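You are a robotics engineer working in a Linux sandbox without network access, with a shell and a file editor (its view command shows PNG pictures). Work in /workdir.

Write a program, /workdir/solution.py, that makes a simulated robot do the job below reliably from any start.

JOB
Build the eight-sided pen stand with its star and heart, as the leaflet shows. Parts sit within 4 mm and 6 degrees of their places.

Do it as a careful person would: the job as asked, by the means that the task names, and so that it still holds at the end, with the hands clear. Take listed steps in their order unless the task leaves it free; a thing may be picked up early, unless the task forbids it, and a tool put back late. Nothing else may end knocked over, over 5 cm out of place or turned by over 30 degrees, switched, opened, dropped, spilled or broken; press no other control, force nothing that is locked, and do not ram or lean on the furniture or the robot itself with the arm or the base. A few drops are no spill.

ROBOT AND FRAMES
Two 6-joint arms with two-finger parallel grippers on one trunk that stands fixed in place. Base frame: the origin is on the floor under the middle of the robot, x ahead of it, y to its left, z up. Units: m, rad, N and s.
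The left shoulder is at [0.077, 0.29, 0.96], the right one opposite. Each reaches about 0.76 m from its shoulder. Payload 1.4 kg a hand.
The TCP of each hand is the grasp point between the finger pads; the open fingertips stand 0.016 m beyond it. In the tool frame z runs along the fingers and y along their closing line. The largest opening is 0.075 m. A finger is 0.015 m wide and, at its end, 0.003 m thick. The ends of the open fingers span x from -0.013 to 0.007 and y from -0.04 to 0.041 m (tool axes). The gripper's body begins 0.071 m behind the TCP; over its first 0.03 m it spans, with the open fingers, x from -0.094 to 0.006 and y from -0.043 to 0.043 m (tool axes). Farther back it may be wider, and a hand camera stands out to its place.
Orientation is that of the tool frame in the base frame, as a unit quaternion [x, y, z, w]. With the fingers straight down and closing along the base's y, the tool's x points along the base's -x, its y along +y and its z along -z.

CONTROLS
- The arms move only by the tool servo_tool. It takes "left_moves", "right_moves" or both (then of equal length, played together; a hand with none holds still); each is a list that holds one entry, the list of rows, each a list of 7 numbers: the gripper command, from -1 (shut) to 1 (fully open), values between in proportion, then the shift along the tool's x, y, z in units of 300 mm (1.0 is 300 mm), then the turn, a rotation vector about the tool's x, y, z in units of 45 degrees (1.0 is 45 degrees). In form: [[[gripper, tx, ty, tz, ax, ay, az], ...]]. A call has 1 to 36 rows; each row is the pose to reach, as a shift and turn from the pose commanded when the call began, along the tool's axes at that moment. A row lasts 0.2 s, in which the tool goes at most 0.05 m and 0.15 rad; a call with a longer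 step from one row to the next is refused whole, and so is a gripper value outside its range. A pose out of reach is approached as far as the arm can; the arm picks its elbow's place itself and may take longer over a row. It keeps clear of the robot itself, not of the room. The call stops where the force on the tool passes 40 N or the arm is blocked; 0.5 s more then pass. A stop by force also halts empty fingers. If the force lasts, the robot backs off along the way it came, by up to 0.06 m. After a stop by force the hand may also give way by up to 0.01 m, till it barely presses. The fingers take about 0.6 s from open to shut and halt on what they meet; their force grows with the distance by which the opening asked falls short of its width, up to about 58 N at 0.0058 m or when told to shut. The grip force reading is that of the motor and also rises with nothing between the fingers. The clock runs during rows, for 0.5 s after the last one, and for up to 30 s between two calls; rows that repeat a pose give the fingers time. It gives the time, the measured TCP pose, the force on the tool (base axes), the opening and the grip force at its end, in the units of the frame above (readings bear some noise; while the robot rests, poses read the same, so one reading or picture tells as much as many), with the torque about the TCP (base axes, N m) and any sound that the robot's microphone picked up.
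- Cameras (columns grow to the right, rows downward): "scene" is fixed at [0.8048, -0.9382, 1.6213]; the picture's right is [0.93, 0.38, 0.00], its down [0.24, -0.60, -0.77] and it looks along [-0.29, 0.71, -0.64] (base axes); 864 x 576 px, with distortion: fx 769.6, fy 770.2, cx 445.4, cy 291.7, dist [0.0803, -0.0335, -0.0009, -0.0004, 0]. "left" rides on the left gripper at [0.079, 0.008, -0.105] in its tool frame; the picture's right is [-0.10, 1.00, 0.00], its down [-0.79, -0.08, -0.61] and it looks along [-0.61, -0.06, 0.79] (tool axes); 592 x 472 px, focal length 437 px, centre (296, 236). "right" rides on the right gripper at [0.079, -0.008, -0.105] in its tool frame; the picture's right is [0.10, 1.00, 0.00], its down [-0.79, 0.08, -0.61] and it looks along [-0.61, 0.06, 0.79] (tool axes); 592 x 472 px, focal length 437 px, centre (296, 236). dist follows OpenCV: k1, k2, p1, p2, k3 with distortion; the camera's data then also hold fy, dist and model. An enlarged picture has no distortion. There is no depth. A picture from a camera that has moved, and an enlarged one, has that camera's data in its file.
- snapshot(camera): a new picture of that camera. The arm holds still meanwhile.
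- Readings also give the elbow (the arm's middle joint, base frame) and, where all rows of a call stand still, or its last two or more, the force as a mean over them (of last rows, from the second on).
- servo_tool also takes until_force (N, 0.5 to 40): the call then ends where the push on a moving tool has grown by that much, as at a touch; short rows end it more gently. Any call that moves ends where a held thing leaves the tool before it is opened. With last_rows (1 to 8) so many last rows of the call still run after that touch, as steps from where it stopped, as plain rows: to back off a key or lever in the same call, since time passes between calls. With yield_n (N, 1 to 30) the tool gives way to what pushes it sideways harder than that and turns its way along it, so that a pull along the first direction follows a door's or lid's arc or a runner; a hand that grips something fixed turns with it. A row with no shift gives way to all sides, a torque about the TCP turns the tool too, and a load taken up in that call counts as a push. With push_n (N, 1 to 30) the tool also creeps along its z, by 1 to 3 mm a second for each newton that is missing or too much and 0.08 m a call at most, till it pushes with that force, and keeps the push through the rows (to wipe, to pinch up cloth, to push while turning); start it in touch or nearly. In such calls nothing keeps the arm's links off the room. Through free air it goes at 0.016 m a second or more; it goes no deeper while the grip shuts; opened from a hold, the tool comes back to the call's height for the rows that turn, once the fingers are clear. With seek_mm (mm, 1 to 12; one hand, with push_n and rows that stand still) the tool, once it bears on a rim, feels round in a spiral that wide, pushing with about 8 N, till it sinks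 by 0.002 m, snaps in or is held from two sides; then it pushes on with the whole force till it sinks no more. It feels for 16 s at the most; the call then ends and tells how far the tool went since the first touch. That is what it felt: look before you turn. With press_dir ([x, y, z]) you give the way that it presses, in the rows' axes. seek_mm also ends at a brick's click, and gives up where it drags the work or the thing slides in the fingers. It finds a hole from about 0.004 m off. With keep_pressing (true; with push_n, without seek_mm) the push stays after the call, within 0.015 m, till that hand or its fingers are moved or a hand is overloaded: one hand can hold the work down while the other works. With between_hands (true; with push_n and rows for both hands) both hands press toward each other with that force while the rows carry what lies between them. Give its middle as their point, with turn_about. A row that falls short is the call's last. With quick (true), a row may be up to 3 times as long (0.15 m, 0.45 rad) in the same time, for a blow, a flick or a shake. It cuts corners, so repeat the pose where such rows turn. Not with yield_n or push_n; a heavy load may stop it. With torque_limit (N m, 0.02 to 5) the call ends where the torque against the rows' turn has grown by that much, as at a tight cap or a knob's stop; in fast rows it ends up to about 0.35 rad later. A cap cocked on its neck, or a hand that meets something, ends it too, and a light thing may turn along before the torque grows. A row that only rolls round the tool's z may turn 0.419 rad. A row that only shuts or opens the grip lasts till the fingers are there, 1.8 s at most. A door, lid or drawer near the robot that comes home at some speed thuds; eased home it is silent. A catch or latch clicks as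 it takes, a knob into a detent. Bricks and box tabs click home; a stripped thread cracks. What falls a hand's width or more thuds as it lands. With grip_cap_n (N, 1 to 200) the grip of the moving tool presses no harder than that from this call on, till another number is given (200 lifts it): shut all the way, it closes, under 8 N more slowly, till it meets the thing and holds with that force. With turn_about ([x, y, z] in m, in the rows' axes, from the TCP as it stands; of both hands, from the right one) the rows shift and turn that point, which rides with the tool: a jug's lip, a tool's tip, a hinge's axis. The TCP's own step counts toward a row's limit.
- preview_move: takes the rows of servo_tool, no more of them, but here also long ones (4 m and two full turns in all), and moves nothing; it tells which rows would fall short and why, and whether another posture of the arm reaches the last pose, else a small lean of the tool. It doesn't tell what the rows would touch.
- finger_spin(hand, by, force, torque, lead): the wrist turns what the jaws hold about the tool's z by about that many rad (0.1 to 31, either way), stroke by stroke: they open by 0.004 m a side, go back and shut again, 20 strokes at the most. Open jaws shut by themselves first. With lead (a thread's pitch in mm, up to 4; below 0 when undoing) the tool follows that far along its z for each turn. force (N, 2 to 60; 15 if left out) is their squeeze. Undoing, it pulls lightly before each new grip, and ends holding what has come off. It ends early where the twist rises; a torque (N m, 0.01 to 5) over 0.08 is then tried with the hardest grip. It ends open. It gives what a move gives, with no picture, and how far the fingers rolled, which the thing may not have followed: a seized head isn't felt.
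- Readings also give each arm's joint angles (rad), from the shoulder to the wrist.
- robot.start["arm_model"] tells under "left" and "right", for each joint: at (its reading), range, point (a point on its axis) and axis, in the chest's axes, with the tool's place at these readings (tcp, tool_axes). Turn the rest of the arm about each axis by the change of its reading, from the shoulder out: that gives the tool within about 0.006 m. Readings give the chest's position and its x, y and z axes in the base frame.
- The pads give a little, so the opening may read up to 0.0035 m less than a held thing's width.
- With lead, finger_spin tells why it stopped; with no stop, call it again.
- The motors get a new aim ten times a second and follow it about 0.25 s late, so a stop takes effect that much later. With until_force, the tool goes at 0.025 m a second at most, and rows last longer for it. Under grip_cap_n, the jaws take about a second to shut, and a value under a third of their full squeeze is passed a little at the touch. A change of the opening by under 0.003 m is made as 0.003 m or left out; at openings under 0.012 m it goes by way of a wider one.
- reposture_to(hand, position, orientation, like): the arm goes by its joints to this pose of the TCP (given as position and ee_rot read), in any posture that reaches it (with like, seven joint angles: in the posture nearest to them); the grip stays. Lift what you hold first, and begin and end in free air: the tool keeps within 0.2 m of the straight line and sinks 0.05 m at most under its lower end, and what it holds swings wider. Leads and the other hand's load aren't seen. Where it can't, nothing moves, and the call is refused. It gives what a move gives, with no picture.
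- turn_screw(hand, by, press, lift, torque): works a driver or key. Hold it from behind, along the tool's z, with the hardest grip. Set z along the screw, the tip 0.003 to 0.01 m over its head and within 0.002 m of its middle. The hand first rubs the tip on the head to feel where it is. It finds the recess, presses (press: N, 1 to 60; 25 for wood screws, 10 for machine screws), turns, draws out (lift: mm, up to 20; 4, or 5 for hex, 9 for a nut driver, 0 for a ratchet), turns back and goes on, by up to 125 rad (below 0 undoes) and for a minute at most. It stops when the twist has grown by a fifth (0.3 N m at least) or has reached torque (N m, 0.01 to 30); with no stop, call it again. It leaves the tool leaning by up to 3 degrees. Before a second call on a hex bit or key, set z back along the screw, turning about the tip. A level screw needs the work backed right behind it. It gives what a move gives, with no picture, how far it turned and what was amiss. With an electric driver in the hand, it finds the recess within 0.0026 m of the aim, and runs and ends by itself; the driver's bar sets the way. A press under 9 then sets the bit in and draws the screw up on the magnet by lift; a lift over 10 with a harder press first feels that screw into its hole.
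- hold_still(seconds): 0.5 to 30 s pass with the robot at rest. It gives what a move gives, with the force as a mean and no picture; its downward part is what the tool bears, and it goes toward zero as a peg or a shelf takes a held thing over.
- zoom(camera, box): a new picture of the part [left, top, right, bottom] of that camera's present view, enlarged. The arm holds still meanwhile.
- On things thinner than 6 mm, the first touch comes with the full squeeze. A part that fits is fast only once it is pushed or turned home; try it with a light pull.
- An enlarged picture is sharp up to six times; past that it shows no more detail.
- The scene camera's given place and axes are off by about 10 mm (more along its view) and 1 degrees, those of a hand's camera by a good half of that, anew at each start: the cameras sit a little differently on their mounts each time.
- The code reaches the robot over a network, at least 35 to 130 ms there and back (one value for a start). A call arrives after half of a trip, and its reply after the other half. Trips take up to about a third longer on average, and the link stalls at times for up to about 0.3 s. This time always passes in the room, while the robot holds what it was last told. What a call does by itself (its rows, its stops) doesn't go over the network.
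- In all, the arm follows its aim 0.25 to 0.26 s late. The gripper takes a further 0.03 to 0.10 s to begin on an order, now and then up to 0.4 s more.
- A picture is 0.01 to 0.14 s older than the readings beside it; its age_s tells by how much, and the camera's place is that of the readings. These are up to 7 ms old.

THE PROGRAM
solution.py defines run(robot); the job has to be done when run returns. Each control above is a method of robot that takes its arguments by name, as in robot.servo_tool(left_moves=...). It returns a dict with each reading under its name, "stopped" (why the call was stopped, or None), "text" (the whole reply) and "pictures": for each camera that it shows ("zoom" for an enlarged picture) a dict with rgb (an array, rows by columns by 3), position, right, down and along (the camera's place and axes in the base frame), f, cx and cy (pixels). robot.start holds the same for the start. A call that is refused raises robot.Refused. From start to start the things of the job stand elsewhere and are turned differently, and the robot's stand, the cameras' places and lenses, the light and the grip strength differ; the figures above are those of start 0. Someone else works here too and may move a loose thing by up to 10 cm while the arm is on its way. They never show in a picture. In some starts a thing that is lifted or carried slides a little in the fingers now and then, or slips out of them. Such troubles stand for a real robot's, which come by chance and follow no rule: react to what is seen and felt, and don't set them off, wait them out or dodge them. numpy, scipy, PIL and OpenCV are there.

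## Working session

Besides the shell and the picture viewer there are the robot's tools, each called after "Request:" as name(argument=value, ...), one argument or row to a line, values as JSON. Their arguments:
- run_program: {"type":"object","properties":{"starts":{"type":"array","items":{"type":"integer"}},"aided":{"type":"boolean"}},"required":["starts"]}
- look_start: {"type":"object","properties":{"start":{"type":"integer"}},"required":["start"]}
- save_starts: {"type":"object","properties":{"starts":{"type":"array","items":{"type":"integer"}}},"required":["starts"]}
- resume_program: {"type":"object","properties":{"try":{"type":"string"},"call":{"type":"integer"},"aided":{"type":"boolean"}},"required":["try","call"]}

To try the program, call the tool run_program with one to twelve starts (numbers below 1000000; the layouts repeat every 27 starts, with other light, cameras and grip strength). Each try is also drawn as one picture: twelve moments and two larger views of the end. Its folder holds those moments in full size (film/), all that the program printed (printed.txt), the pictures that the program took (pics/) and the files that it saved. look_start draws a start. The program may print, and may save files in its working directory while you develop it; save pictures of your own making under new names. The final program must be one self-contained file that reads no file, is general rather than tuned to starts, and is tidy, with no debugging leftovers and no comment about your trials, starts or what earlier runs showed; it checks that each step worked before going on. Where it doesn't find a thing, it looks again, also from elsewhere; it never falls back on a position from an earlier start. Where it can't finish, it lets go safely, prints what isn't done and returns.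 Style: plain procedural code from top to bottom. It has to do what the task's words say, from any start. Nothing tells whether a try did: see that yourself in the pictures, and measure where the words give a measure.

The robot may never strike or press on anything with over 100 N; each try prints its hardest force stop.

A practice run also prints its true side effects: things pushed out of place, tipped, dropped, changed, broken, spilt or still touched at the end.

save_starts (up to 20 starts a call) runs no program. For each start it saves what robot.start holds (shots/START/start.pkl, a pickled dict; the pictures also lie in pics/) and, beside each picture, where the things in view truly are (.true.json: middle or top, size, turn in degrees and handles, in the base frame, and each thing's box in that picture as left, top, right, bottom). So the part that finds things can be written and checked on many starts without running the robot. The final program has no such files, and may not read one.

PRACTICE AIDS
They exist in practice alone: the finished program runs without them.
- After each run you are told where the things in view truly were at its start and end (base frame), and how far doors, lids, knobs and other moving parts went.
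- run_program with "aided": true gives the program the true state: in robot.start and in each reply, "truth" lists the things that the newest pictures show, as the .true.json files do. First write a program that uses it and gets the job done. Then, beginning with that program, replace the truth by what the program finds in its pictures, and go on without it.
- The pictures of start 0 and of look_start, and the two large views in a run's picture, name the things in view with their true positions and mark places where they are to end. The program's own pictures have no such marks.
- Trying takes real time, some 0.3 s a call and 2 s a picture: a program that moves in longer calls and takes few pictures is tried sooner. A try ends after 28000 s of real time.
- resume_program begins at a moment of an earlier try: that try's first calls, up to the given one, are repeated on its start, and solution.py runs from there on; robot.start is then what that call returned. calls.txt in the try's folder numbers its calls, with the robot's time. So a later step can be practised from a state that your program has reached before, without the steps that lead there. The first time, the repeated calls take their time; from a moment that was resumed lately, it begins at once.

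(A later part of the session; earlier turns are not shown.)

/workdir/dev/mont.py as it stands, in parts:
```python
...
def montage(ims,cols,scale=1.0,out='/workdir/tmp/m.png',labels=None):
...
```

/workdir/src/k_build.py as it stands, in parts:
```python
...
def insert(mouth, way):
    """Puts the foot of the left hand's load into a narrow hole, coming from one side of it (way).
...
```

Request:
run_program(
  starts=[0,6,8,11,12,13,14,15,16,17,18,19],
  aided=true,
)

```text
start 0: the program ran to its end; ended at 787 s after 475 calls; force stops 0; side effects: none; picture: runs/023_start0/film.png
truly, at the start (base frame, m): pen stand base middle [0.555, -0.056, 0.76], turned -142.0 degrees; card liner middle [0.673, -0.108, 0.776], turned -8.0 degrees; eight-sided rim middle [0.658, -0.268, 0.749], turned 27.0 degrees; card star middle [0.468, 0.087, 0.814], turned -58.0 degrees; card heart middle [0.498, 0.035, 0.784], turned -58.0 degrees; plain stave middle [0.309, -0.017, 0.803], turned -58.0 degrees; green stave middle [0.348, 0.008, 0.803], turned -58.0 degrees; plain stave middle [0.377, -0.038, 0.803], turned -58.0 degrees; green stave middle [0.338, -0.062, 0.803], turned -58.0 degrees; plain stave middle [0.416, -0.013, 0.803], turned -58.0 degrees; green stave middle [0.387, 0.033, 0.803], turned -58.0 degrees; plain stave middle [0.426, 0.057, 0.803], turned -58.0 degrees; green stave middle [0.455, 0.011, 0.803], turned -58.0 degrees; stave holder middle [0.399, 0.008, 0.75], turned -58.0 degrees; pen stand leaflet middle [0.712, 0.113, 0.873], turned -43.0 degrees
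truly, at the end (base frame, m): pen stand base middle [0.485, -0.101, 0.76], turned 8.0 degrees; card liner middle [0.511, -0.099, 0.806], turned -133.0 degrees; eight-sided rim middle [0.511, -0.098, 0.866], turned 8.0 degrees; card star middle [0.431, -0.085, 0.822], turned 8.0 degrees; card heart middle [0.437, -0.132, 0.792], turned 7.0 degrees; plain stave middle [0.542, -0.093, 0.811], turned -82.0 degrees; green stave middle [0.53, -0.073, 0.811], turned -37.0 degrees; plain stave middle [0.516, -0.129, 0.811], turned -172.0 degrees; green stave middle [0.536, -0.116, 0.811], turned -127.0 degrees; plain stave middle [0.507, -0.068, 0.811], turned -172.0 degrees; green stave middle [0.492, -0.123, 0.811], turned -37.0 degrees; plain stave middle [0.48, -0.102, 0.811], turned -82.0 degrees; green stave middle [0.486, -0.079, 0.811], turned -127.0 degrees; stave holder middle [0.398, 0.01, 0.75], turned -58.0 degrees; pen stand leaflet middle [0.712, 0.113, 0.873], turned -43.0 degrees
#475 FINAL cali r2 a-89 z30 t0, eiri r1 a-76 z117 t0, cast r81 a163 z14 t0, cahe r81 a-163 z14 t0, plst r32 a-0 z14 t0, grst r31 a44 z14 t0, plst r32 a-89 z14 t0, grst r31 a-44 z14 t0, plst r30 a89 z14 t2, grst r32 a-134 z14 t0, plst r31 a-179 z14 t0, grst r31 a135 z14 t0
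#475 end 904s

start 6: the program ran to its end; ended at 640 s after 350 calls; force stops 0; side effects: none; picture: runs/023_start6/film.png
truly, at the start (base frame, m): pen stand base middle [0.562, -0.216, 0.76], turned 131.0 degrees; card liner middle [0.61, -0.093, 0.776], turned -158.0 degrees; eight-sided rim middle [0.743, -0.221, 0.749], turned 50.0 degrees; card star middle [0.515, 0.139, 0.814], turned -47.0 degrees; card heart middle [0.555, 0.094, 0.784], turned -47.0 degrees; plain stave middle [0.38, 0.007, 0.803], turned -47.0 degrees; green stave middle [0.413, 0.038, 0.803], turned -47.0 degrees; plain stave middle [0.45, -0.001, 0.803], turned -47.0 degrees; green stave middle [0.417, -0.033, 0.803], turned -47.0 degrees; plain stave middle [0.484, 0.031, 0.803], turned -47.0 degrees; green stave middle [0.447, 0.07, 0.803], turned -47.0 degrees; plain stave middle [0.48, 0.101, 0.803], turned -47.0 degrees; green stave middle [0.517, 0.062, 0.803], turned -47.0 degrees; stave holder middle [0.463, 0.048, 0.75], turned -47.0 degrees; pen stand leaflet middle [0.734, 0.111, 0.873], turned -45.0 degrees
truly, at the end (base frame, m): pen stand base middle [0.523, -0.091, 0.76], turned 57.0 degrees; card liner middle [0.538, -0.069, 0.806], turned 121.0 degrees; eight-sided rim middle [0.743, -0.221, 0.749], turned 50.0 degrees; card star middle [0.515, 0.14, 0.814], turned -47.0 degrees; card heart middle [0.554, 0.095, 0.784], turned -47.0 degrees; plain stave middle [0.556, -0.041, 0.811], turned -33.0 degrees; green stave middle [0.412, 0.039, 0.803], turned -47.0 degrees; plain stave middle [0.563, -0.086, 0.811], turned -123.0 degrees; green stave middle [0.416, -0.031, 0.803], turned -47.0 degrees; plain stave middle [0.42, -0.113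, 0.742], turned -46.0 degrees; green stave middle [0.446, 0.071, 0.803], turned -47.0 degrees; plain stave middle [0.519, -0.095, 0.811], turned -34.0 degrees; green stave middle [0.516, 0.063, 0.803], turned -47.0 degrees; stave holder middle [0.462, 0.049, 0.75], turned -47.0 degrees
#248 Trouble: the plain part sits crooked
#297 Trouble: the right hand missed the plain
#313 Trouble: the right hand missed the plain
#328 Trouble: the right hand missed the plain
#343 Trouble: the right hand missed the plain
#343 GAVE UP stave 5 is in
#350 FINAL cali r1 a-44 z30 t0, plst r34 a-1 z14 t3, plst r31 a-90 z14 t0, plst r32 a178 z14 t0
#350 end 646s

start 8: the program ran to its end; ended at 788 s after 500 calls; force stops 0; side effects: none; picture: runs/023_start8/film.png
truly, at the start (base frame, m): pen stand base middle [0.579, -0.061, 0.76], turned 48.0 degrees; card liner middle [0.737, -0.282, 0.776], turned -29.0 degrees; eight-sided rim middle [0.697, -0.127, 0.749], turned -52.0 degrees; card star middle [0.455, 0.109, 0.814], turned -44.0 degrees; card heart middle [0.497, 0.067, 0.784], turned -44.0 degrees; plain stave middle [0.326, -0.029, 0.803], turned -44.0 degrees; green stave middle [0.358, 0.004, 0.803], turned -44.0 degrees; plain stave middle [0.397, -0.033, 0.803], turned -44.0 degrees; green stave middle [0.365, -0.067, 0.803], turned -44.0 degrees; plain stave middle [0.429, 0.0, 0.803], turned -44.0 degrees; green stave middle [0.39, 0.037, 0.803], turned -44.0 degrees; plain stave middle [0.422, 0.07, 0.803], turned -44.0 degrees; green stave middle [0.461, 0.033, 0.803], turned -44.0 degrees; stave holder middle [0.408, 0.017, 0.75], turned -44.0 degrees
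truly, at the end (base frame, m): pen stand base middle [0.494, -0.097, 0.76], turned 9.0 degrees; card liner middle [0.519, -0.093, 0.806], turned -42.0 degrees; eight-sided rim middle [0.52, -0.094, 0.866], turned -82.0 degrees; card star middle [0.438, -0.081, 0.822], turned 9.0 degrees; card heart middle [0.446, -0.129, 0.792], turned 8.0 degrees; plain stave middle [0.524, -0.123, 0.811], turned -171.0 degrees; green stave middle [0.538, -0.068, 0.811], turned -36.0 degrees; plain stave middle [0.549, -0.088, 0.811], turned -81.0 degrees; green stave middle [0.544, -0.111, 0.811], turned -126.0 degrees; plain stave middle [0.488, -0.098, 0.811], turned -81.0 degrees; green stave middle [0.502, -0.118, 0.811], turned -36.0 degrees; plain stave middle [0.514, -0.062, 0.811], turned -171.0 degrees; green stave middle [0.495, -0.075, 0.811], turned -126.0 degrees; stave holder middle [0.406, 0.018, 0.75], turned -44.0 degrees
#500 FINAL cali r1 a177 z30 t0, eiri r1 a-82 z117 t0, cast r83 a163 z14 t1, cahe r82 a-163 z14 t0, plst r30 a-91 z14 t1, grst r31 a45 z14 t0, plst r30 a1 z14 t1, grst r30 a-46 z14 t1, plst r32 a-180 z14 t0, grst r31 a-134 z14 t1, plst r31 a91 z14 t0, grst r31 a135 z14 t0
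#500 end 945s

start 11: the program ran to its end; ended at 980 s after 616 calls; force stops 0; side effects: none; picture: runs/023_start11/film.png
truly, at the start (base frame, m): pen stand base middle [0.605, -0.089, 0.76], turned -48.0 degrees; card liner middle [0.557, -0.192, 0.776], turned -28.0 degrees; eight-sided rim middle [0.685, -0.311, 0.749], turned 63.0 degrees; card star middle [0.5, 0.095, 0.814], turned -43.0 degrees; card heart middle [0.542, 0.053, 0.784], turned -43.0 degrees; plain stave middle [0.373, -0.046, 0.803], turned -43.0 degrees; green stave middle [0.405, -0.012, 0.803], turned -43.0 degrees; plain stave middle [0.444, -0.049, 0.803], turned -43.0 degrees; green stave middle [0.413, -0.083, 0.803], turned -43.0 degrees; plain stave middle [0.475, -0.015, 0.803], turned -43.0 degrees; green stave middle [0.436, 0.022, 0.803], turned -43.0 degrees; plain stave middle [0.467, 0.055, 0.803], turned -43.0 degrees; green stave middle [0.507, 0.019, 0.803], turned -43.0 degrees; stave holder middle [0.454, 0.001, 0.75], turned -43.0 degrees
truly, at the end (base frame, m): pen stand base middle [0.533, -0.126, 0.76], turned 5.0 degrees; card liner middle [0.559, -0.123, 0.806], turned -66.0 degrees; eight-sided rim middle [0.559, -0.124, 0.866], turned 51.0 degrees; card star middle [0.479, -0.107, 0.822], turned 6.0 degrees; card heart middle [0.483, -0.155, 0.792], turned 5.0 degrees; plain stave middle [0.562, -0.155, 0.811], turned -175.0 degrees; green stave middle [0.579, -0.1, 0.811], turned -40.0 degrees; plain stave middle [0.59, -0.121, 0.811], turned -85.0 degrees; green stave middle [0.583, -0.144, 0.811], turned -130.0 degrees; plain stave middle [0.528, -0.127, 0.811], turned -85.0 degrees; green stave middle [0.539, -0.148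, 0.811], turned -40.0 degrees; plain stave middle [0.556, -0.093, 0.811], turned -175.0 degrees; green stave middle [0.535, -0.104, 0.811], turned -130.0 degrees; stave holder middle [0.45, 0.004, 0.75], turned -43.0 degrees
#616 FINAL cali r1 a77 z30 t0, eiri r0 a-75 z117 t0, cast r82 a163 z14 t0, cahe r82 a-163 z14 t0, plst r31 a-89 z14 t0, grst r31 a45 z14 t0, plst r31 a0 z14 t0, grst r31 a-45 z14 t0, plst r31 a-179 z14 t0, grst r31 a-134 z14 t0, plst r31 a90 z14 t0, grst r31 a135 z14 t0
#616 end 1197s

start 12: the program ran to its end; ended at 870 s after 530 calls; force stops 0; side effects: none; picture: runs/023_start12/film.png
truly, at the start (base frame, m): pen stand base middle [0.467, -0.109, 0.76], turned -135.0 degrees; card liner middle [0.583, -0.016, 0.776], turned 145.0 degrees; eight-sided rim middle [0.723, -0.273, 0.749], turned -109.0 degrees; card star middle [0.45, 0.111, 0.814], turned -42.0 degrees; card heart middle [0.493, 0.069, 0.784], turned -42.0 degrees; plain stave middle [0.325, -0.032, 0.803], turned -42.0 degrees; green stave middle [0.356, 0.003, 0.803], turned -42.0 degrees; plain stave middle [0.396, -0.033, 0.803], turned -42.0 degrees; green stave middle [0.365, -0.068, 0.803], turned -42.0 degrees; plain stave middle [0.427, 0.001, 0.803], turned -42.0 degrees; green stave middle [0.387, 0.037, 0.803], turned -42.0 degrees; plain stave middle [0.418, 0.071, 0.803], turned -42.0 degrees; green stave middle [0.458, 0.035, 0.803], turned -42.0 degrees; stave holder middle [0.405, 0.017, 0.75], turned -42.0 degrees; pen stand leaflet middle [0.723, 0.098, 0.873], turned -50.0 degrees
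truly, at the end (base frame, m): pen stand base middle [0.513, -0.079, 0.76], turned 11.0 degrees; card liner middle [0.538, -0.074, 0.806], turned 16.0 degrees; eight-sided rim middle [0.538, -0.072, 0.866], turned -76.0 degrees; card star middle [0.458, -0.066, 0.823], turned 11.0 degrees; card heart middle [0.466, -0.113, 0.792], turned 11.0 degrees; plain stave middle [0.569, -0.068, 0.811], turned -79.0 degrees; green stave middle [0.556, -0.048, 0.811], turned -34.0 degrees; plain stave middle [0.544, -0.104, 0.811], turned -168.0 degrees; green stave middle [0.564, -0.091, 0.811], turned -123.0 degrees; plain stave middle [0.532, -0.043, 0.811], turned -169.0 degrees; green stave middle [0.521, -0.1, 0.811], turned -33.0 degrees; plain stave middle [0.502, -0.08, 0.81], turned -85.0 degrees; green stave middle [0.511, -0.056, 0.811], turned -124.0 degrees; stave holder middle [0.404, 0.018, 0.75], turned -42.0 degrees
#530 FINAL cali r1 a165 z30 t0, eiri r2 a93 z117 t0, cast r81 a163 z14 t1, cahe r82 a-163 z14 t0, plst r31 a0 z14 t0, grst r31 a45 z14 t0, plst r30 a-91 z14 t1, grst r31 a-45 z14 t1, plst r32 a91 z14 t0, grst r31 a-135 z14 t1, plst r37 a178 z14 t13, grst r33 a136 z14 t1
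#530 end 1018s

start 13: the program ran to its end; ended at 856 s after 499 calls; force stops 0; side effects: none; picture: runs/023_start13/film.png
truly, at the start (base frame, m): pen stand base middle [0.579, -0.052, 0.76], turned -151.0 degrees; card liner middle [0.43, -0.108, 0.776], turned 67.0 degrees; eight-sided rim middle [0.675, -0.249, 0.749], turned 118.0 degrees; card star middle [0.448, 0.126, 0.814], turned -41.0 degrees; card heart middle [0.492, 0.085, 0.784], turned -41.0 degrees; plain stave middle [0.326, -0.018, 0.803], turned -41.0 degrees; green stave middle [0.357, 0.016, 0.803], turned -41.0 degrees; plain stave middle [0.397, -0.019, 0.803], turned -41.0 degrees; green stave middle [0.367, -0.054, 0.803], turned -41.0 degrees; plain stave middle [0.427, 0.015, 0.803], turned -41.0 degrees; green stave middle [0.387, 0.051, 0.803], turned -41.0 degrees; plain stave middle [0.417, 0.086, 0.803], turned -41.0 degrees; green stave middle [0.458, 0.05, 0.803], turned -41.0 degrees; stave holder middle [0.405, 0.031, 0.75], turned -41.0 degrees
truly, at the end (base frame, m): pen stand base middle [0.496, -0.088, 0.76], turned 9.0 degrees; card liner middle [0.522, -0.084, 0.806], turned -65.0 degrees; eight-sided rim middle [0.523, -0.083, 0.866], turned 143.0 degrees; card star middle [0.441, -0.069, 0.822], turned 9.0 degrees; card heart middle [0.449, -0.119, 0.792], turned 8.0 degrees; plain stave middle [0.552, -0.079, 0.811], turned -80.0 degrees; green stave middle [0.541, -0.059, 0.811], turned -35.0 degrees; plain stave middle [0.527, -0.114, 0.811], turned -171.0 degrees; green stave middle [0.548, -0.102, 0.811], turned -126.0 degrees; plain stave middle [0.517, -0.053, 0.811], turned -171.0 degrees; green stave middle [0.503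, -0.109, 0.811], turned -36.0 degrees; plain stave middle [0.491, -0.088, 0.811], turned -81.0 degrees; green stave middle [0.497, -0.065, 0.811], turned -126.0 degrees; stave holder middle [0.404, 0.033, 0.75], turned -41.0 degrees
#499 FINAL cali r0 a-21 z30 t0, eiri r2 a26 z117 t0, cast r82 a161 z14 t3, cahe r81 a-163 z14 t0, plst r31 a0 z14 t1, grst r32 a43 z14 t0, plst r31 a-89 z14 t0, grst r32 a-43 z14 t0, plst r31 a90 z14 t0, grst r31 a-136 z14 t0, plst r31 a179 z14 t0, grst r31 a134 z14 t0
#499 end 979s

start 14: the program ran to its end; ended at 898 s after 557 calls; force stops 0; side effects: none; picture: runs/023_start14/film.png
truly, at the start (base frame, m): pen stand base middle [0.595, -0.086, 0.76], turned 99.0 degrees; card liner middle [0.55, -0.28, 0.776], turned 51.0 degrees; eight-sided rim middle [0.689, -0.273, 0.749], turned 88.0 degrees; card star middle [0.485, 0.162, 0.814], turned -36.0 degrees; card heart middle [0.533, 0.125, 0.784], turned -36.0 degrees; plain stave middle [0.376, 0.008, 0.803], turned -36.0 degrees; green stave middle [0.403, 0.046, 0.803], turned -36.0 degrees; plain stave middle [0.447, 0.014, 0.803], turned -36.0 degrees; green stave middle [0.42, -0.024, 0.803], turned -36.0 degrees; plain stave middle [0.474, 0.051, 0.803], turned -36.0 degrees; green stave middle [0.431, 0.083, 0.803], turned -36.0 degrees; plain stave middle [0.458, 0.12, 0.803], turned -36.0 degrees; green stave middle [0.501, 0.088, 0.803], turned -36.0 degrees; stave holder middle [0.451, 0.064, 0.75], turned -36.0 degrees
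truly, at the end (base frame, m): pen stand base middle [0.539, -0.061, 0.76], turned 12.0 degrees; card liner middle [0.564, -0.055, 0.806], turned -51.0 degrees; eight-sided rim middle [0.565, -0.055, 0.866], turned 102.0 degrees; card star middle [0.484, -0.048, 0.822], turned 12.0 degrees; card heart middle [0.494, -0.097, 0.792], turned 12.0 degrees; plain stave middle [0.595, -0.049, 0.811], turned -78.0 degrees; green stave middle [0.582, -0.03, 0.811], turned -33.0 degrees; plain stave middle [0.571, -0.086, 0.811], turned -168.0 degrees; green stave middle [0.591, -0.072, 0.811], turned -123.0 degrees; plain stave middle [0.558, -0.025, 0.811], turned -168.0 degrees; green stave middle [0.548, -0.082, 0.811], turned -33.0 degrees; plain stave middle [0.534, -0.062, 0.811], turned -78.0 degrees; green stave middle [0.538, -0.039, 0.811], turned -123.0 degrees; stave holder middle [0.449, 0.065, 0.75], turned -36.0 degrees
#421 Trouble: the star part sits crooked
#465 Trouble: the star part sits crooked
#557 FINAL cali r1 a114 z30 t0, eiri r1 a34 z117 t0, cast r81 a163 z14 t0, cahe r82 a-162 z14 t3, plst r31 a0 z14 t0, grst r31 a44 z14 t0, plst r31 a-90 z14 t0, grst r31 a-44 z14 t0, plst r31 a90 z14 t0, grst r31 a-134 z14 t0, plst r31 a180 z14 t0, grst r31 a136 z14 t0
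#557 end 1076s

start 15: the program ran to its end; ended at 881 s after 521 calls; force stops 0; side effects: none; picture: runs/023_start15/film.png
truly, at the start (base frame, m): pen stand base middle [0.694, -0.094, 0.76], turned -36.0 degrees; card liner middle [0.67, -0.232, 0.776], turned -125.0 degrees; eight-sided rim middle [0.549, -0.133, 0.749], turned -31.0 degrees; card star middle [0.506, 0.165, 0.814], turned -41.0 degrees; card heart middle [0.55, 0.124, 0.784], turned -41.0 degrees; plain stave middle [0.386, 0.019, 0.803], turned -41.0 degrees; green stave middle [0.416, 0.054, 0.803], turned -41.0 degrees; plain stave middle [0.457, 0.019, 0.803], turned -41.0 degrees; green stave middle [0.427, -0.016, 0.803], turned -41.0 degrees; plain stave middle [0.486, 0.054, 0.803], turned -41.0 degrees; green stave middle [0.445, 0.089, 0.803], turned -41.0 degrees; plain stave middle [0.475, 0.124, 0.803], turned -41.0 degrees; green stave middle [0.516, 0.089, 0.803], turned -41.0 degrees; stave holder middle [0.464, 0.069, 0.75], turned -41.0 degrees
truly, at the end (base frame, m): pen stand base middle [0.537, -0.061, 0.76], turned 14.0 degrees; card liner middle [0.562, -0.055, 0.806], turned -142.0 degrees; eight-sided rim middle [0.562, -0.054, 0.866], turned -31.0 degrees; card star middle [0.481, -0.048, 0.822], turned 14.0 degrees; card heart middle [0.493, -0.097, 0.792], turned 13.0 degrees; plain stave middle [0.57, -0.085, 0.811], turned -166.0 degrees; green stave middle [0.578, -0.029, 0.811], turned -31.0 degrees; plain stave middle [0.592, -0.048, 0.811], turned -75.0 degrees; green stave middle [0.589, -0.071, 0.811], turned -121.0 degrees; plain stave middle [0.532, -0.062, 0.811], turned -76.0 degrees; green stave middle [0.547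, -0.082, 0.811], turned -31.0 degrees; plain stave middle [0.555, -0.024, 0.811], turned -166.0 degrees; green stave middle [0.536, -0.039, 0.811], turned -121.0 degrees; stave holder middle [0.463, 0.071, 0.75], turned -41.0 degrees
#42 Trouble: the rim is not where it was
#521 FINAL cali r0 a-142 z30 t0, eiri r1 a94 z117 t0, cast r82 a161 z14 t3, cahe r81 a-163 z14 t0, plst r31 a-90 z14 t0, grst r30 a44 z14 t1, plst r31 a-1 z14 t1, grst r31 a-45 z14 t0, plst r31 a180 z14 t0, grst r31 a-133 z14 t0, plst r32 a89 z14 t0, grst r31 a135 z14 t0
#521 end 985s

start 16: the program ran to its end; ended at 846 s after 501 calls; force stops 0; side effects: none; picture: runs/023_start16/film.png
truly, at the start (base frame, m): pen stand base middle [0.568, -0.029, 0.76], turned -41.0 degrees; card liner middle [0.512, -0.161, 0.776], turned 66.0 degrees; eight-sided rim middle [0.628, -0.238, 0.749], turned -119.0 degrees; card star middle [0.439, 0.107, 0.814], turned -44.0 degrees; card heart middle [0.481, 0.064, 0.784], turned -44.0 degrees; plain stave middle [0.31, -0.031, 0.803], turned -44.0 degrees; green stave middle [0.342, 0.002, 0.803], turned -44.0 degrees; plain stave middle [0.381, -0.035, 0.803], turned -44.0 degrees; green stave middle [0.349, -0.069, 0.803], turned -44.0 degrees; plain stave middle [0.413, -0.002, 0.803], turned -44.0 degrees; green stave middle [0.374, 0.035, 0.803], turned -44.0 degrees; plain stave middle [0.406, 0.068, 0.803], turned -44.0 degrees; green stave middle [0.445, 0.031, 0.803], turned -44.0 degrees; stave holder middle [0.392, 0.015, 0.75], turned -44.0 degrees; pen stand leaflet middle [0.725, 0.109, 0.873], turned -42.0 degrees
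truly, at the end (base frame, m): pen stand base middle [0.489, -0.085, 0.76], turned 10.0 degrees; card liner middle [0.514, -0.081, 0.806], turned 44.0 degrees; eight-sided rim middle [0.515, -0.082, 0.866], turned -125.0 degrees; card star middle [0.434, -0.073, 0.822], turned 10.0 degrees; card heart middle [0.442, -0.117, 0.792], turned 9.0 degrees; plain stave middle [0.52, -0.111, 0.811], turned -170.0 degrees; green stave middle [0.531, -0.056, 0.811], turned -35.0 degrees; plain stave middle [0.544, -0.075, 0.811], turned -80.0 degrees; green stave middle [0.539, -0.098, 0.811], turned -125.0 degrees; plain stave middle [0.484, -0.085, 0.811], turned -80.0 degrees; green stave middle [0.496, -0.106, 0.811], turned -35.0 degrees; plain stave middle [0.509, -0.051, 0.811], turned -170.0 degrees; green stave middle [0.49, -0.063, 0.811], turned -125.0 degrees; stave holder middle [0.392, 0.016, 0.75], turned -44.0 degrees; pen stand leaflet middle [0.725, 0.109, 0.873], turned -42.0 degrees
#501 FINAL cali r1 a-150 z30 t0, eiri r2 a-85 z117 t0, cast r81 a165 z14 t3, cahe r81 a-163 z14 t0, plst r31 a-90 z14 t0, grst r29 a46 z14 t2, plst r30 a1 z14 t2, grst r30 a-46 z14 t1, plst r31 a178 z14 t0, grst r32 a-136 z14 t0, plst r30 a91 z14 t2, grst r30 a135 z14 t1
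#501 end 964s

start 17: the program ran to its end; ended at 926 s after 542 calls; force stops 0; side effects: none; picture: runs/023_start17/film.png
truly, at the start (base frame, m): pen stand base middle [0.561, -0.011, 0.76], turned 67.0 degrees; card liner middle [0.443, -0.098, 0.776], turned -69.0 degrees; eight-sided rim middle [0.588, -0.196, 0.749], turned -14.0 degrees; card star middle [0.444, 0.18, 0.814], turned -38.0 degrees; card heart middle [0.49, 0.142, 0.784], turned -38.0 degrees; plain stave middle [0.33, 0.03, 0.803], turned -38.0 degrees; green stave middle [0.358, 0.066, 0.803], turned -38.0 degrees; plain stave middle [0.401, 0.033, 0.803], turned -38.0 degrees; green stave middle [0.373, -0.004, 0.803], turned -38.0 degrees; plain stave middle [0.429, 0.069, 0.803], turned -38.0 degrees; green stave middle [0.387, 0.102, 0.803], turned -38.0 degrees; plain stave middle [0.415, 0.138, 0.803], turned -38.0 degrees; green stave middle [0.457, 0.105, 0.803], turned -38.0 degrees; stave holder middle [0.406, 0.083, 0.75], turned -38.0 degrees; pen stand leaflet middle [0.712, 0.154, 0.873], turned -42.0 degrees
truly, at the end (base frame, m): pen stand base middle [0.508, -0.02, 0.76], turned 14.0 degrees; card liner middle [0.533, -0.014, 0.806], turned -113.0 degrees; eight-sided rim middle [0.534, -0.014, 0.866], turned -31.0 degrees; card star middle [0.452, -0.013, 0.822], turned 14.0 degrees; card heart middle [0.463, -0.057, 0.792], turned 14.0 degrees; plain stave middle [0.541, -0.044, 0.811], turned -166.0 degrees; green stave middle [0.548, 0.012, 0.811], turned -31.0 degrees; plain stave middle [0.562, -0.007, 0.811], turned -76.0 degrees; green stave middle [0.559, -0.029, 0.811], turned -121.0 degrees; plain stave middle [0.503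, -0.021, 0.811], turned -76.0 degrees; green stave middle [0.517, -0.041, 0.811], turned -30.0 degrees; plain stave middle [0.526, 0.016, 0.811], turned -166.0 degrees; green stave middle [0.506, 0.002, 0.811], turned -121.0 degrees; stave holder middle [0.406, 0.086, 0.75], turned -38.0 degrees; pen stand leaflet middle [0.712, 0.154, 0.873], turned -42.0 degrees
#44 Trouble: the liner is not where it was
#465 Trouble: the star part sits crooked
#542 FINAL cali r0 a-142 z30 t0, eiri r1 a-35 z117 t0, cast r81 a165 z14 t3, cahe r82 a-162 z14 t0, plst r31 a-90 z14 t0, grst r30 a46 z14 t1, plst r30 a-1 z14 t2, grst r30 a-45 z14 t1, plst r31 a180 z14 t0, grst r32 a-135 z14 t0, plst r31 a90 z14 t1, grst r31 a136 z14 t0
#542 end 1065s

start 18: the program ran to its end; ended at 818 s after 476 calls; force stops 0; side effects: none; picture: runs/023_start18/film.png
truly, at the start (base frame, m): pen stand base middle [0.607, -0.02, 0.76], turned 51.0 degrees; card liner middle [0.752, -0.18, 0.776], turned 110.0 degrees; eight-sided rim middle [0.618, -0.264, 0.749], turned 154.0 degrees; card star middle [0.49, 0.146, 0.814], turned -36.0 degrees; card heart middle [0.537, 0.11, 0.784], turned -36.0 degrees; plain stave middle [0.382, -0.009, 0.803], turned -36.0 degrees; green stave middle [0.409, 0.028, 0.803], turned -36.0 degrees; plain stave middle [0.453, -0.003, 0.803], turned -36.0 degrees; green stave middle [0.426, -0.04, 0.803], turned -36.0 degrees; plain stave middle [0.48, 0.035, 0.803], turned -36.0 degrees; green stave middle [0.436, 0.066, 0.803], turned -36.0 degrees; plain stave middle [0.463, 0.103, 0.803], turned -36.0 degrees; green stave middle [0.506, 0.072, 0.803], turned -36.0 degrees; stave holder middle [0.456, 0.048, 0.75], turned -36.0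 degrees
truly, at the end (base frame, m): pen stand base middle [0.547, -0.079, 0.76], turned 11.0 degrees; card liner middle [0.572, -0.075, 0.806], turned 88.0 degrees; eight-sided rim middle [0.573, -0.074, 0.866], turned 146.0 degrees; card star middle [0.49, -0.063, 0.822], turned 11.0 degrees; card heart middle [0.5, -0.113, 0.792], turned 11.0 degrees; plain stave middle [0.578, -0.105, 0.811], turned -170.0 degrees; green stave middle [0.589, -0.048, 0.811], turned -34.0 degrees; plain stave middle [0.603, -0.068, 0.811], turned -79.0 degrees; green stave middle [0.598, -0.091, 0.811], turned -124.0 degrees; plain stave middle [0.542, -0.08, 0.811], turned -79.0 degrees; green stave middle [0.555, -0.1, 0.811], turned -34.0 degrees; plain stave middle [0.566, -0.043, 0.811], turned -169.0 degrees; green stave middle [0.546, -0.057, 0.811], turned -124.0 degrees; stave holder middle [0.453, 0.05, 0.75], turned -36.0 degrees
#476 FINAL cali r1 a-130 z30 t0, eiri r0 a-6 z117 t0, cast r83 a161 z14 t3, cahe r82 a-163 z14 t0, plst r31 a-91 z14 t0, grst r31 a47 z14 t0, plst r31 a0 z14 t1, grst r31 a-45 z14 t0, plst r31 a-180 z14 t0, grst r31 a-135 z14 t0, plst r32 a91 z14 t1, grst r32 a136 z14 t0
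#476 end 938s

start 19: the program ran to its end; ended at 1544 s after 997 calls; force stops 0; side effects: ps heart is still touched; picture: runs/023_start19/film.png
truly, at the start (base frame, m): pen stand base middle [0.492, -0.098, 0.76], turned 46.0 degrees; card liner middle [0.673, -0.318, 0.776], turned -142.0 degrees; eight-sided rim middle [0.555, -0.214, 0.749], turned 75.0 degrees; card star middle [0.448, 0.136, 0.814], turned -42.0 degrees; card heart middle [0.491, 0.095, 0.784], turned -42.0 degrees; plain stave middle [0.324, -0.007, 0.803], turned -42.0 degrees; green stave middle [0.354, 0.028, 0.803], turned -42.0 degrees; plain stave middle [0.395, -0.008, 0.803], turned -42.0 degrees; green stave middle [0.364, -0.043, 0.803], turned -42.0 degrees; plain stave middle [0.425, 0.026, 0.803], turned -42.0 degrees; green stave middle [0.385, 0.062, 0.803], turned -42.0 degrees; plain stave middle [0.416, 0.096, 0.803], turned -42.0 degrees; green stave middle [0.456, 0.06, 0.803], turned -42.0 degrees; stave holder middle [0.403, 0.042, 0.75], turned -42.0 degrees
truly, at the end (base frame, m): pen stand base middle [0.484, -0.088, 0.76], turned 9.0 degrees; card liner middle [0.51, -0.083, 0.806], turned -153.0 degrees; eight-sided rim middle [0.511, -0.083, 0.866], turned 54.0 degrees; card star middle [0.429, -0.072, 0.822], turned 8.0 degrees; card heart middle [0.3, 0.239, 0.991], turned -57.0 degrees; plain stave middle [0.515, -0.115, 0.811], turned -171.0 degrees; green stave middle [0.529, -0.059, 0.811], turned -36.0 degrees; plain stave middle [0.541, -0.079, 0.811], turned -81.0 degrees; green stave middle [0.535, -0.102, 0.811], turned -126.0 degrees; plain stave middle [0.48, -0.088, 0.811], turned -81.0 degrees; green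 stave middle [0.492, -0.108, 0.811], turned -36.0 degrees; plain stave middle [0.505, -0.053, 0.811], turned -171.0 degrees; green stave middle [0.485, -0.065, 0.811], turned -126.0 degrees; stave holder middle [0.402, 0.043, 0.75], turned -42.0 degrees
#58 Trouble: the liner is not where it was
#467 Trouble: the star part sits crooked
#619 Trouble: the heart part does not go into its hole
#761 Trouble: the heart part does not go into its hole
#876 Trouble: the heart part does not go into its hole
#992 Trouble: the heart part does not go into its hole
#992 GAVE UP the heart is in
#997 FINAL cali r1 a62 z30 t0, eiri r2 a26 z117 t0, cast r82 a163 z14 t0, plst r32 a-89 z14 t0, grst r32 a43 z14 t0, plst r32 a-0 z14 t0, grst r31 a-45 z14 t0, plst r30 a179 z14 t1, grst r30 a-135 z14 t1, plst r31 a90 z14 t1, grst r31 a134 z14 t0
#997 end 1837s
```

```bash
cd /workdir; awk '/===== 6/,/#300/' runs/023_start6/log.txt | cut -c1-175 | head -70; ls runs/023_start6/*.jpg
```

```text
#215 ===== 6 stave 4 is in 436s
#216   refit base True 0.90 (-0.1 0.0 0.0 | -0.0 0.0 -0.0)
#217   refit holder True 0.96 (-0.5 0.0 -0.0 | -0.0 -0.0 -0.2)
#222   refit holder True 0.94 (0.0 -0.0 -0.0 | -0.0 -0.0 -0.0)
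#224   pinch stave 7  tilt 45 off -24 width 0.0029 (-0.6 -1.1 1.3 | 0.4 -0.5 0.1)
#229   measure  [87.2 90.7 80.6] change (-7.0 4.8 1.8 | -0.1 0.3 0.1) base (0.0 -0.0  at (-9.3 -18.3 24.2 | 1.7 5.2 0.1)
#233   measure  [80.4 83.9 63.8] change (1.0 -0.5 -0.1 | -0.0 -0.1 0.0) base (-0.0 -0.0 at (-4.9 -1.6 4.4 | 1.9 5.3 0.0)
#233     offset [-4.9 -1.6  4.4] F [-0.6 -0.6  0.6]
#233     offset [-4.9 -1.6  4.4] F [-0.6 -0.6  0.6]
#236   measure  [80.4 88.1 59.2] change (-0.1 -0.4 -0.8 | -0.0 -0.1 0.0) base (0.0 0.0 - at (-5.1 -0.3 7.0 | 1.9 5.4 -0.1)
#236     offset [-5.1 -0.3  7. ] F [-2.8  3.6 -0.7]
#236     offset [-5.1 -0.3  7. ] F [-2.8  3.6 -0.7]
#237     offset [-0.6 -0.9  0. ] F [-2.6  1.1  0.2]
#237     offset [-0.6 -0.9  0. ] F [-2.6  1.1  0.2]
#238     offset [ 3.  -1.8 -3.7] F [-2.1  1.2  0.2]
#238     offset [ 3.  -1.8 -3.7] F [-2.1  1.2  0.2]
#238     offset [ 3.  -1.8 -3.7] F [-2.1  1.2  0.2]
#238     offset [ 3.  -1.8 -3.7] F [-2.1  1.2  0.2]
#239     offset [  1.2  -1.9 -12.5] F [ 3.9 -4.1  0.3]
#241   measure  [80.6 85.5 70.8] change (0.3 -0.2 0.0 | -0.0 0.2 0.0) base (0.0 -0.0  at (1.5 -2.1 -12.5 | -0.2 0.1 -0.2)
#244   measure  [80.2 83.1 72.6] change (0.2 0.2 0.0 | 0.0 0.1 0.0) base (-0.0 -0.0 at (2.2 -1.1 -12.4 | -0.2 -0.5 -0.1)
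#248   confirm stave 7 [81.  84.7 69.1] (2.1 -0.2 -2.7 | 1.5 0.0 0.0)
#248 TROUBLE the plain part sits crooked
#248 REGROUP
#254   refit base True 0.83 (0.0 0.0 -0.0 | -0.0 0.0 0.0)
#255   refit base True 0.83 (0.0 0.0 -0.0 | -0.0 0.0 -0.0)
#260   refit base True 0.82 (0.0 0.0 0.0 | 0.0 0.0 0.0)
#262   pinch stave 7  tilt 45 off 6 width 0.0031 (-3.7 -2.7 0.5 | 0.5 -0.7 -0.2)
#267   measure  [88.5 92.8 98.3] change (-2.8 -6.4 0.9 | -0.4 0.1 -0.4) base (5.8 -0.7  at (-4.5 -36.4 27.3 | 1.3 4.7 -0.0)
#271   measure  [91.7 91.5 95.1] change (1.4 -0.1 0.6 | -0.1 0.1 -0.0) base (-0.0 -0.0 at (-2.4 -0.7 5.6 | 2.0 5.3 0.0)
#271     offset [-2.4 -0.7  5.6] F [-1.4  2.1 -1.1]
#271     offset [-2.4 -0.7  5.6] F [-1.4  2.1 -1.1]
#274   measure  [92.3 91.2 94.3] change (0.2 0.0 -0.4 | -0.0 -0.1 -0.0) base (0.0 0.0 - at (-2.5 -0.5 5.3 | 1.8 5.1 0.1)
#274     offset [-2.5 -0.5  5.3] F [ 4.  -3.5 -0.2]
#274     offset [-2.5 -0.5  5.3] F [ 4.  -3.5 -0.2]
#277   measure  [92.2 89.9 97.5] change (0.2 -0.4 0.7 | -0.0 -0.2 -0.0) base (-0.0 -0.0 at (-9.2 0.6 3.5 | 1.8 6.2 0.0)
#277     offset [-9.2  0.6  3.5] F [-4.   2.4 -0.4]
#278     offset [-0.7 -2.7  2.7] F [ 1.6 -2.4  1.1]
#278     offset [-0.7 -2.7  2.7] F [ 1.6 -2.4  1.1]
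#279     offset [-0.4  0.4 -6.8] F [-4.5  4.5  0.4]
#279     offset [-0.4  0.4 -6.8] F [-4.5  4.5  0.4]
#279     offset [-0.4  0.4 -6.8] F [-4.5  4.5  0.4]
#279     offset [-0.4  0.4 -6.8] F [-4.5  4.5  0.4]
#279     offset [-0.4  0.4 -6.8] F [-4.5  4.5  0.4]
#279     offset [-0.4  0.4 -6.8] F [-4.5  4.5  0.4]
#280     offset [ -0.4   0.3 -15.3] F [ 5.8 -5.5 -1.4]
#282   measure  [91.5 92.1 99.1] change (0.1 1.0 0.0 | 0.0 0.3 -0.0) base (-0.0 0.0  at (-0.3 1.3 -15.3 | 0.0 0.6 -0.1)
#286   confirm stave 7 [91.7 90.2 98.6] (-0.2 0.2 0.2 | 0.0 -0.2 -0.3)
#286 TRUTH cali r1 a-44 z30 t0, plst r34 a-1 z14 t3, plst r31 a-90 z14 t0, plst r32 a178 z14 t0
#286 ===== 7 stave 5 is in 542s
#287   refit base True 0.90 (-0.0 -0.0 0.0 | 0.0 0.0 0.0)
#290   refit rim True 0.95 (0.0 0.0 -0.0 | -0.0 0.0 0.0)
#290 SLIDE stave 2 12
#295   refit base True 0.92 (-0.0 -0.0 0.0 | -0.0 0.0 -0.0)
#297   pinch stave 2 STUCK tilt 35 off -64 width 0.0 (0.6 -0.6 1.8 | 0.0 -0.1 0.1)
#297   slid (0.5 -4.5 -0.0 | 0.0 0.0 -42.5)
#297 TROUBLE the right hand missed the plain
#297 REGROUP
#304   refit base True 0.92 (-0.0 -0.0 -0.0 | -0.0 0.0 -0.0)
#305   refit rim True 0.95 (-0.0 -0.0 -0.0 | -0.0 0.0 0.0)
#305 SLIDE stave 2 12
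#310   refit base True 0.91 (0.0 0.0 -0.0 | -0.0 0.0 0.0)
#313   pinch stave 2 STUCK tilt 35 off -64 width 0.0 (0.3 -2.1 0.8 | 0.3 0.3 -0.1)
#313   slid (0.5 -4.5 -0.0 | 0.0 0.0 -42.5)
#313 TROUBLE the right hand missed the plain
#313 REGROUP
#320   refit base True 0.92 (-0.0 -0.0 -0.0 | -0.0 0.0 -0.0)
#321   refit rim True 0.95 (-0.0 -0.0 -0.0 | -0.0 0.0 -0.0)
#321 SLIDE stave 2 12
#326   refit base True 0.92 (-0.0 0.0 -0.0 | -0.0 0.0 0.0)ls: cannot access 'runs/023_start6/*.jpg': No such file or directory
```

```bash
cd /workdir && awk '/===== 5/,/===== 6/' runs/023_start6/log.txt | cut -c1-175 | grep -v offset; ls runs/023_start6/pics | wc -l; ls runs/023_start6/pics | sed -n '195,260p' | tr '\n' ' '; cat dev/mont.py
```

```text
#154 ===== 5 stave 3 is in 324s
#155   refit base True 0.87 (-0.1 0.0 -0.0 | 0.0 -0.0 0.0)
#158   refit rim True 0.95 (-0.0 -0.0 -0.0 | -0.0 0.0 -0.0)
#158 SLIDE stave 1 22
#163   refit base True 0.87 (-0.0 -0.0 -0.0 | 0.0 -0.0 0.0)
#165   pinch stave 1  tilt 35 off 26 width 0.0185 (-2.0 -1.0 -1.3 | 0.0 -0.5 0.1)
#166 SOUND heard: thud
#167   refit base True 0.90 (-2.8 -1.1 0.0 | 0.0 0.0 2.5)
#170   slid (-2.8 -1.1 0.0 | 0.0 0.0 2.5)
#173   refit base True 0.89 (0.1 -0.0 -0.0 | -0.0 0.0 -0.0)
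#174   refit holder True 0.97 (-0.4 -0.0 -0.0 | -0.0 0.0 -0.0)
#178   refit holder True 0.96 (-0.1 -0.0 -0.0 | -0.0 0.0 -0.0)
#180   pinch stave 4  tilt 45 off -7 width 0.0031 (2.0 0.3 0.5 | 0.2 0.2 -0.1)
#185   measure  [89.7 94.2 80.2] change (-2.6 -2.0 0.3 | -0.2 0.6 -0.2) base (0.0 0.0 - at (-6.6 20.5 20.5 | -2.5 5.7 -0.1)
#189   measure  [90.4 89.1 97.7] change (0.5 0.2 -0.0 | 0.0 -0.3 -0.0) base (0.0 -0.0  at (-4.1 0.4 4.8 | -1.8 4.9 -0.1)
#192   measure  [89.5 91.3 93.5] change (0.6 -0.1 -0.0 | -0.0 -0.1 -0.0) base (0.0 0.0 - at (-4.9 -0.6 6.9 | -1.9 5.1 -0.2)
#200   measure  [89.5 89.1 90.2] change (-0.5 -0.5 0.0 | -0.0 0.3 0.0) base (-0.0 -0.0 at (-5.2 1.2 5.9 | -2.0 5.5 0.1)
#203   measure  [89.8 89.4 83.3] change (-0.0 0.2 -0.0 | 0.0 -0.2 -0.0) base (-0.0 -0.0 at (0.6 0.5 10.1 | -2.0 4.3 0.2)
#206   measure  [90.1 90.3 95.9] change (0.1 0.3 0.0 | -0.0 0.0 0.0) base (0.0 -0.0  at (-4.0 0.1 9.2 | -2.1 5.1 -0.0)
#211   measure  [88.6 90.5 89.5] change (0.7 -0.3 -0.0 | -0.0 -0.0 0.0) base (-0.0 -0.0 at (0.3 0.6 -14.8 | -0.2 0.4 0.3)
#215   confirm stave 4 [90.8 91.  83. ] (0.1 0.0 -0.0 | 0.3 0.3 -0.0)
#215 TRUTH cali r1 a-158 z30 t0, plst r31 a-2 z14 t0, plst r32 a-91 z14 t0
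#215 ===== 6 stave 4 is in 436s
280
251_zoom.json 251_zoom.png 252_zoom.json 252_zoom.png 258_zoom.json 258_zoom.png 264_zoom.json 264_zoom.png 265_zoom.json 265_zoom.png 269_zoom.json 269_zoom.png 270_zoom.json 270_zoom.png 272_zoom.json 272_zoom.png 273_zoom.json 273_zoom.png 277_zoom.json 277_zoom.png 278_zoom.json 278_zoom.png 280_zoom.json 280_zoom.png 281_zoom.json 281_zoom.png 284_zoom.json 284_zoom.png 285_zoom.json 285_zoom.png 292_zoom.json 292_zoom.png 293_zoom.json 293_zoom.png 299_zoom.json 299_zoom.png 305_zoom.json 305_zoom.png 306_zoom.json 306_zoom.png 309_zoom.json 309_zoom.png 310_zoom.json 310_zoom.png 312_zoom.json 312_zoom.png 313_zoom.json 313_zoom.png 315_zoom.json 315_zoom.png 316_zoom.json 316_zoom.png 321_zoom.json 321_zoom.png 322_zoom.json 322_zoom.png 325_zoom.json 325_zoom.png 326_zoom.json 326_zoom.png 327_zoom.json 327_zoom.png 330_zoom.json 330_zoom.png 336_zoom.json 336_zoom.png import sys,glob,cv2,numpy as np
def montage(ims,cols,scale=1.0,out='/workdir/tmp/m.png',labels=None):
    H=int(max(i.shape[0] for i in ims)*scale); W=int(max(i.shape[1] for i in ims)*scale)
    rows=(len(ims)+cols-1)//cols
    M=np.zeros((rows*H,cols*W,3),np.uint8)
    for k,i in enumerate(ims):
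        s=min(H/i.shape[0],W/i.shape[1])
        i=cv2.resize(i,None,fx=s,fy=s,interpolation=cv2.INTER_AREA)[:H,:W].copy()
        if labels: cv2.putText(i,labels[k],(4,16),0,0.5,(0,0,0),3); cv2.putText(i,labels[k],(4,16),0,0.5,(0,255,255),1)
        M[k//cols*H:k//cols*H+i.shape[0],k%cols*W:k%cols*W+i.shape[1]]=i
    cv2.imwrite(out,M)
if __name__=='__main__':
    fs=sys.argv[3:]
    montage([cv2.imread(f) for f in fs],int(sys.argv[1]),float(sys.argv[2]),labels=[f.split('/')[-1][:-4] for f in fs])
```

```bash
cd /workdir && ls runs/023_start6/pics/*.png | awk -F/ '{print $4}' | tr '\n' ' ' | cut -c1-1400; cat runs/023_start6/pics/$(ls runs/023_start6/pics | grep json | sed -n 60p) | head -c 600; grep -n "zoom" runs/023_start6/calls.txt | awk '{print NR": "$0}' | sed -n '58,72p'
```

```text
000_left.png 000_right.png 000_scene.png 004_zoom.png 005_zoom.png 007_zoom.png 008_zoom.png 009_zoom.png 010_zoom.png 011_zoom.png 012_zoom.png 013_zoom.png 014_zoom.png 017_zoom.png 019_zoom.png 022_zoom.png 024_zoom.png 027_zoom.png 031_zoom.png 033_zoom.png 036_zoom.png 038_zoom.png 041_zoom.png 043_zoom.png 044_zoom.png 045_zoom.png 046_zoom.png 047_zoom.png 054_zoom.png 066_zoom.png 067_zoom.png 068_zoom.png 069_zoom.png 076_zoom.png 085_zoom.png 086_zoom.png 087_zoom.png 094_zoom.png 100_zoom.png 101_zoom.png 105_zoom.png 106_zoom.png 109_zoom.png 110_zoom.png 111_zoom.png 112_zoom.png 116_zoom.png 117_zoom.png 119_zoom.png 120_zoom.png 125_zoom.png 132_zoom.png 133_zoom.png 136_zoom.png 137_zoom.png 141_zoom.png 142_zoom.png 145_zoom.png 146_zoom.png 147_zoom.png 148_zoom.png 154_zoom.png 161_zoom.png 162_zoom.png 166_zoom.png 167_zoom.png 171_zoom.png 172_zoom.png 174_zoom.png 175_zoom.png 177_zoom.png 178_zoom.png 183_zoom.png 184_zoom.png 185_zoom.png 188_zoom.png 194_zoom.png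 198_zoom.png 205_zoom.png 206_zoom.png 211_zoom.png 218_zoom.png 219_zoom.png 222_zoom.png 223_zoom.png 225_zoom.png 226_zoom.png 233_zoom.png 234_zoom.png 236_zoom.png 237_zoom.png 240_zoom.png 241_zoom.png 245_zoom.png 246_zoom.png 249_zoom.png 250_zoom.png 251_zoom.png 252_zoom.png 258_zoom.png 264_zoom.png 265_zoom.png 269_zoom.png 270_zoom.png 272_zoom.png 273_zoom.png 277_zoom.png 278_zoo
{"position": [0.603, -0.8043, 1.3166], "right": [0.9888, 0.1495, 0.0], "down": [0.0755, -0.4993, -0.8631], "along": [-0.1291, 0.8534, -0.505], "f": 1969.0, "cx": 272.3, "cy": 58.2, "age_s": 0.129}58: 122:122 217.1 s zoom
59: 127:127 230.4 s zoom
60: 133:133 242.7 s zoom
61: 134:134 242.9 s zoom
62: 137:137 246.4 s zoom
63: 138:138 246.5 s zoom
64: 142:142 252.5 s zoom
65: 143:143 252.7 s zoom
66: 145:145 254.1 s zoom
67: 146:146 254.2 s zoom
68: 148:148 255.6 s zoom
69: 149:149 255.7 s zoom
70: 153:153 261.3 s zoom
71: 154:154 261.5 s zoom
72: 155:155 261.7 s zoom
```

```bash
cd /workdir && cat > dev/pics.py <<'E'
# pics.py RUNDIR cols scale call|lo-hi ...   montage of the zoom pictures at these calls
import sys,glob,cv2
sys.path.insert(0,'/workdir/dev'); from mont import montage
def zooms(d):
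    calls=[int(l.split()[0]) for l in open(d+'/calls.txt') if l.strip().endswith('zoom')]
    pics=sorted(glob.glob(d+'/pics/*_zoom.png'),key=lambda f:int(f.split('/')[-1].split('_')[0]))
    return dict(zip(calls[len(calls)-len(pics):],pics))
if __name__=='__main__':
    d=sys.argv[1] if '/' in sys.argv[1] else 'runs/'+sys.argv[1]; Z=zooms(d); want=[]
    for a in sys.argv[4:]:
        lo,hi=(map(int,a.split('-')) if '-' in a else (int(a),int(a))); want+=[c for c in Z if lo<=c<=hi]
    montage([cv2.imread(Z[c]) for c in want],int(sys.argv[2]),float(sys.argv[3]),labels=[str(c) for c in want])
E
python3 dev/pics.py 023_start6 3 0.55 155 163 167 173 214 215; sed -n '163,170p' runs/023_start6/calls.txt
```

```text
163 284.7 s zoom
164 286.8 s servo_tool
165 288.4 s servo_tool
166 293.6 s servo_tool
167 293.7 s zoom
168 295.4 s servo_tool
169 297.0 s servo_tool
170 299.6 s servo_tool
```

View /workdir/tmp/m.png

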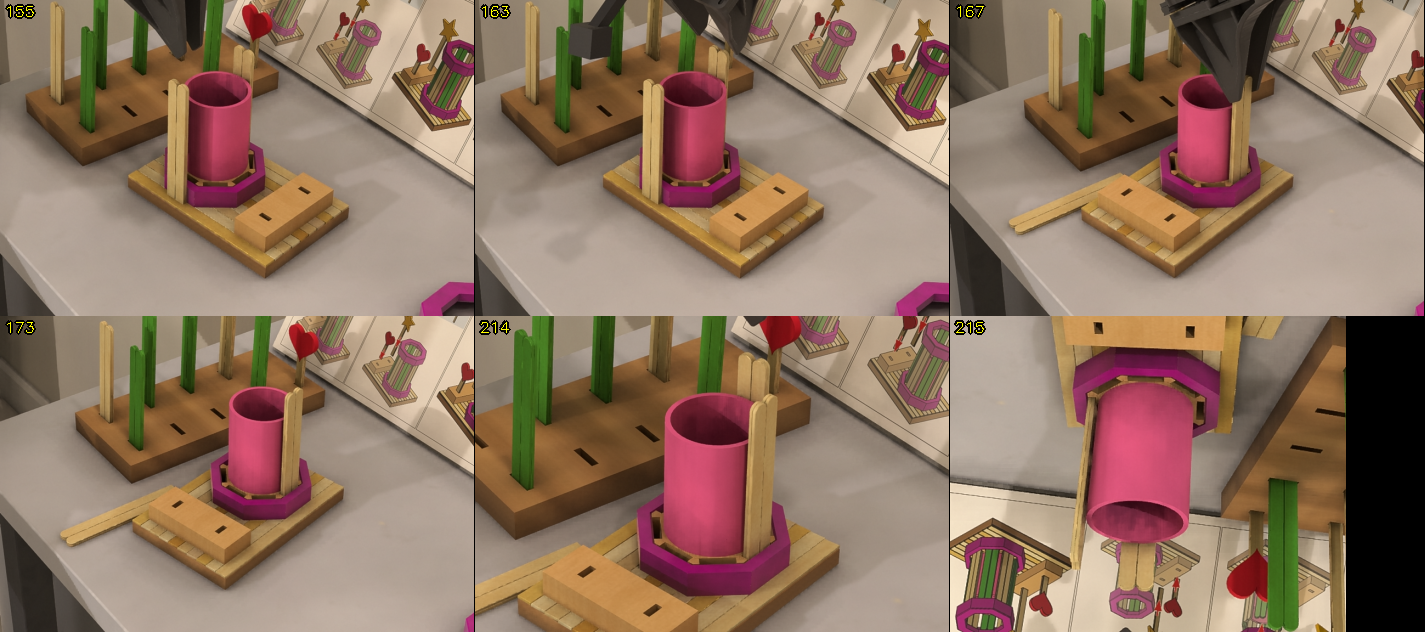

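```bash
cd /workdir && awk '/===== 4/,/===== 5/' runs/023_start6/log.txt | cut -c1-175 | uniq; python3 dev/pics.py 023_start6 4 0.42 137-154
```

```text
#120 ===== 4 stave 2 is in 263s
#121   refit base True 0.96 (-0.0 -0.0 -0.0 | 0.0 -0.0 -0.0)
#122   refit holder True 0.97 (-0.1 0.1 -0.0 | -0.0 0.0 -0.0)
#127   refit holder True 0.96 (0.0 -0.0 -0.0 | -0.0 0.0 -0.0)
#129   pinch stave 2  tilt 45 off -17 width 0.0031 (0.9 0.5 -0.3 | -0.1 -0.1 -0.1)
#134   measure  [97.2 92.4 63.2] change (-6.9 4.9 0.6 | -0.1 0.1 0.1) base (0.0 0.0 - at (-10.1 -17.3 17.1 | 2.0 5.2 0.6)
#138   measure  [89.1 93.8 61. ] change (0.7 0.1 -0.2 | -0.0 0.1 0.0) base (0.0 -0.0  at (-1.9 0.5 7.2 | 2.1 4.7 0.4)
#138     offset [-1.9  0.5  7.2] F [ 0.6 -1.4  1.8]
#139     offset [1.  0.2 1.8] F [ 0.9 -1.5  4.7]
#140     offset [ 4.1 -0.7 -3.3] F [ 2.9 -3.3  1.2]
#141     offset [  1.6  -1.3 -12.5] F [ 1.8 -4.7 -0.1]
#143   measure  [87.3 93.2 64.7] change (0.4 -0.3 0.0 | -0.0 0.2 -0.0) base (-0.0 0.0  at (1.9 -1.6 -12.5 | -0.1 -0.0 -0.0)
#146   measure  [87.5 92.3 64.2] change (0.0 -0.5 -0.0 | -0.0 -0.0 -0.0) base (0.0 -0.0  at (1.7 -1.7 -12.7 | -0.1 -0.6 -0.1)
#149   measure  [87.8 90.3 63.9] change (0.4 -0.3 -0.0 | 0.0 -0.2 -0.0) base (-0.0 -0.0 at (-0.2 -1.8 -13.9 | -0.1 -0.2 -0.2)
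#154   confirm stave 2 [86.9 90.7 61.2] (-0.4 -0.1 -0.3 | 1.3 0.1 -0.0)
#154 TRUTH cali r0 a-19 z30 t0, plst r32 a-90 z14 t0, plst r44 a89 z14 t0
#154 ===== 5 stave 3 is in 324s
```

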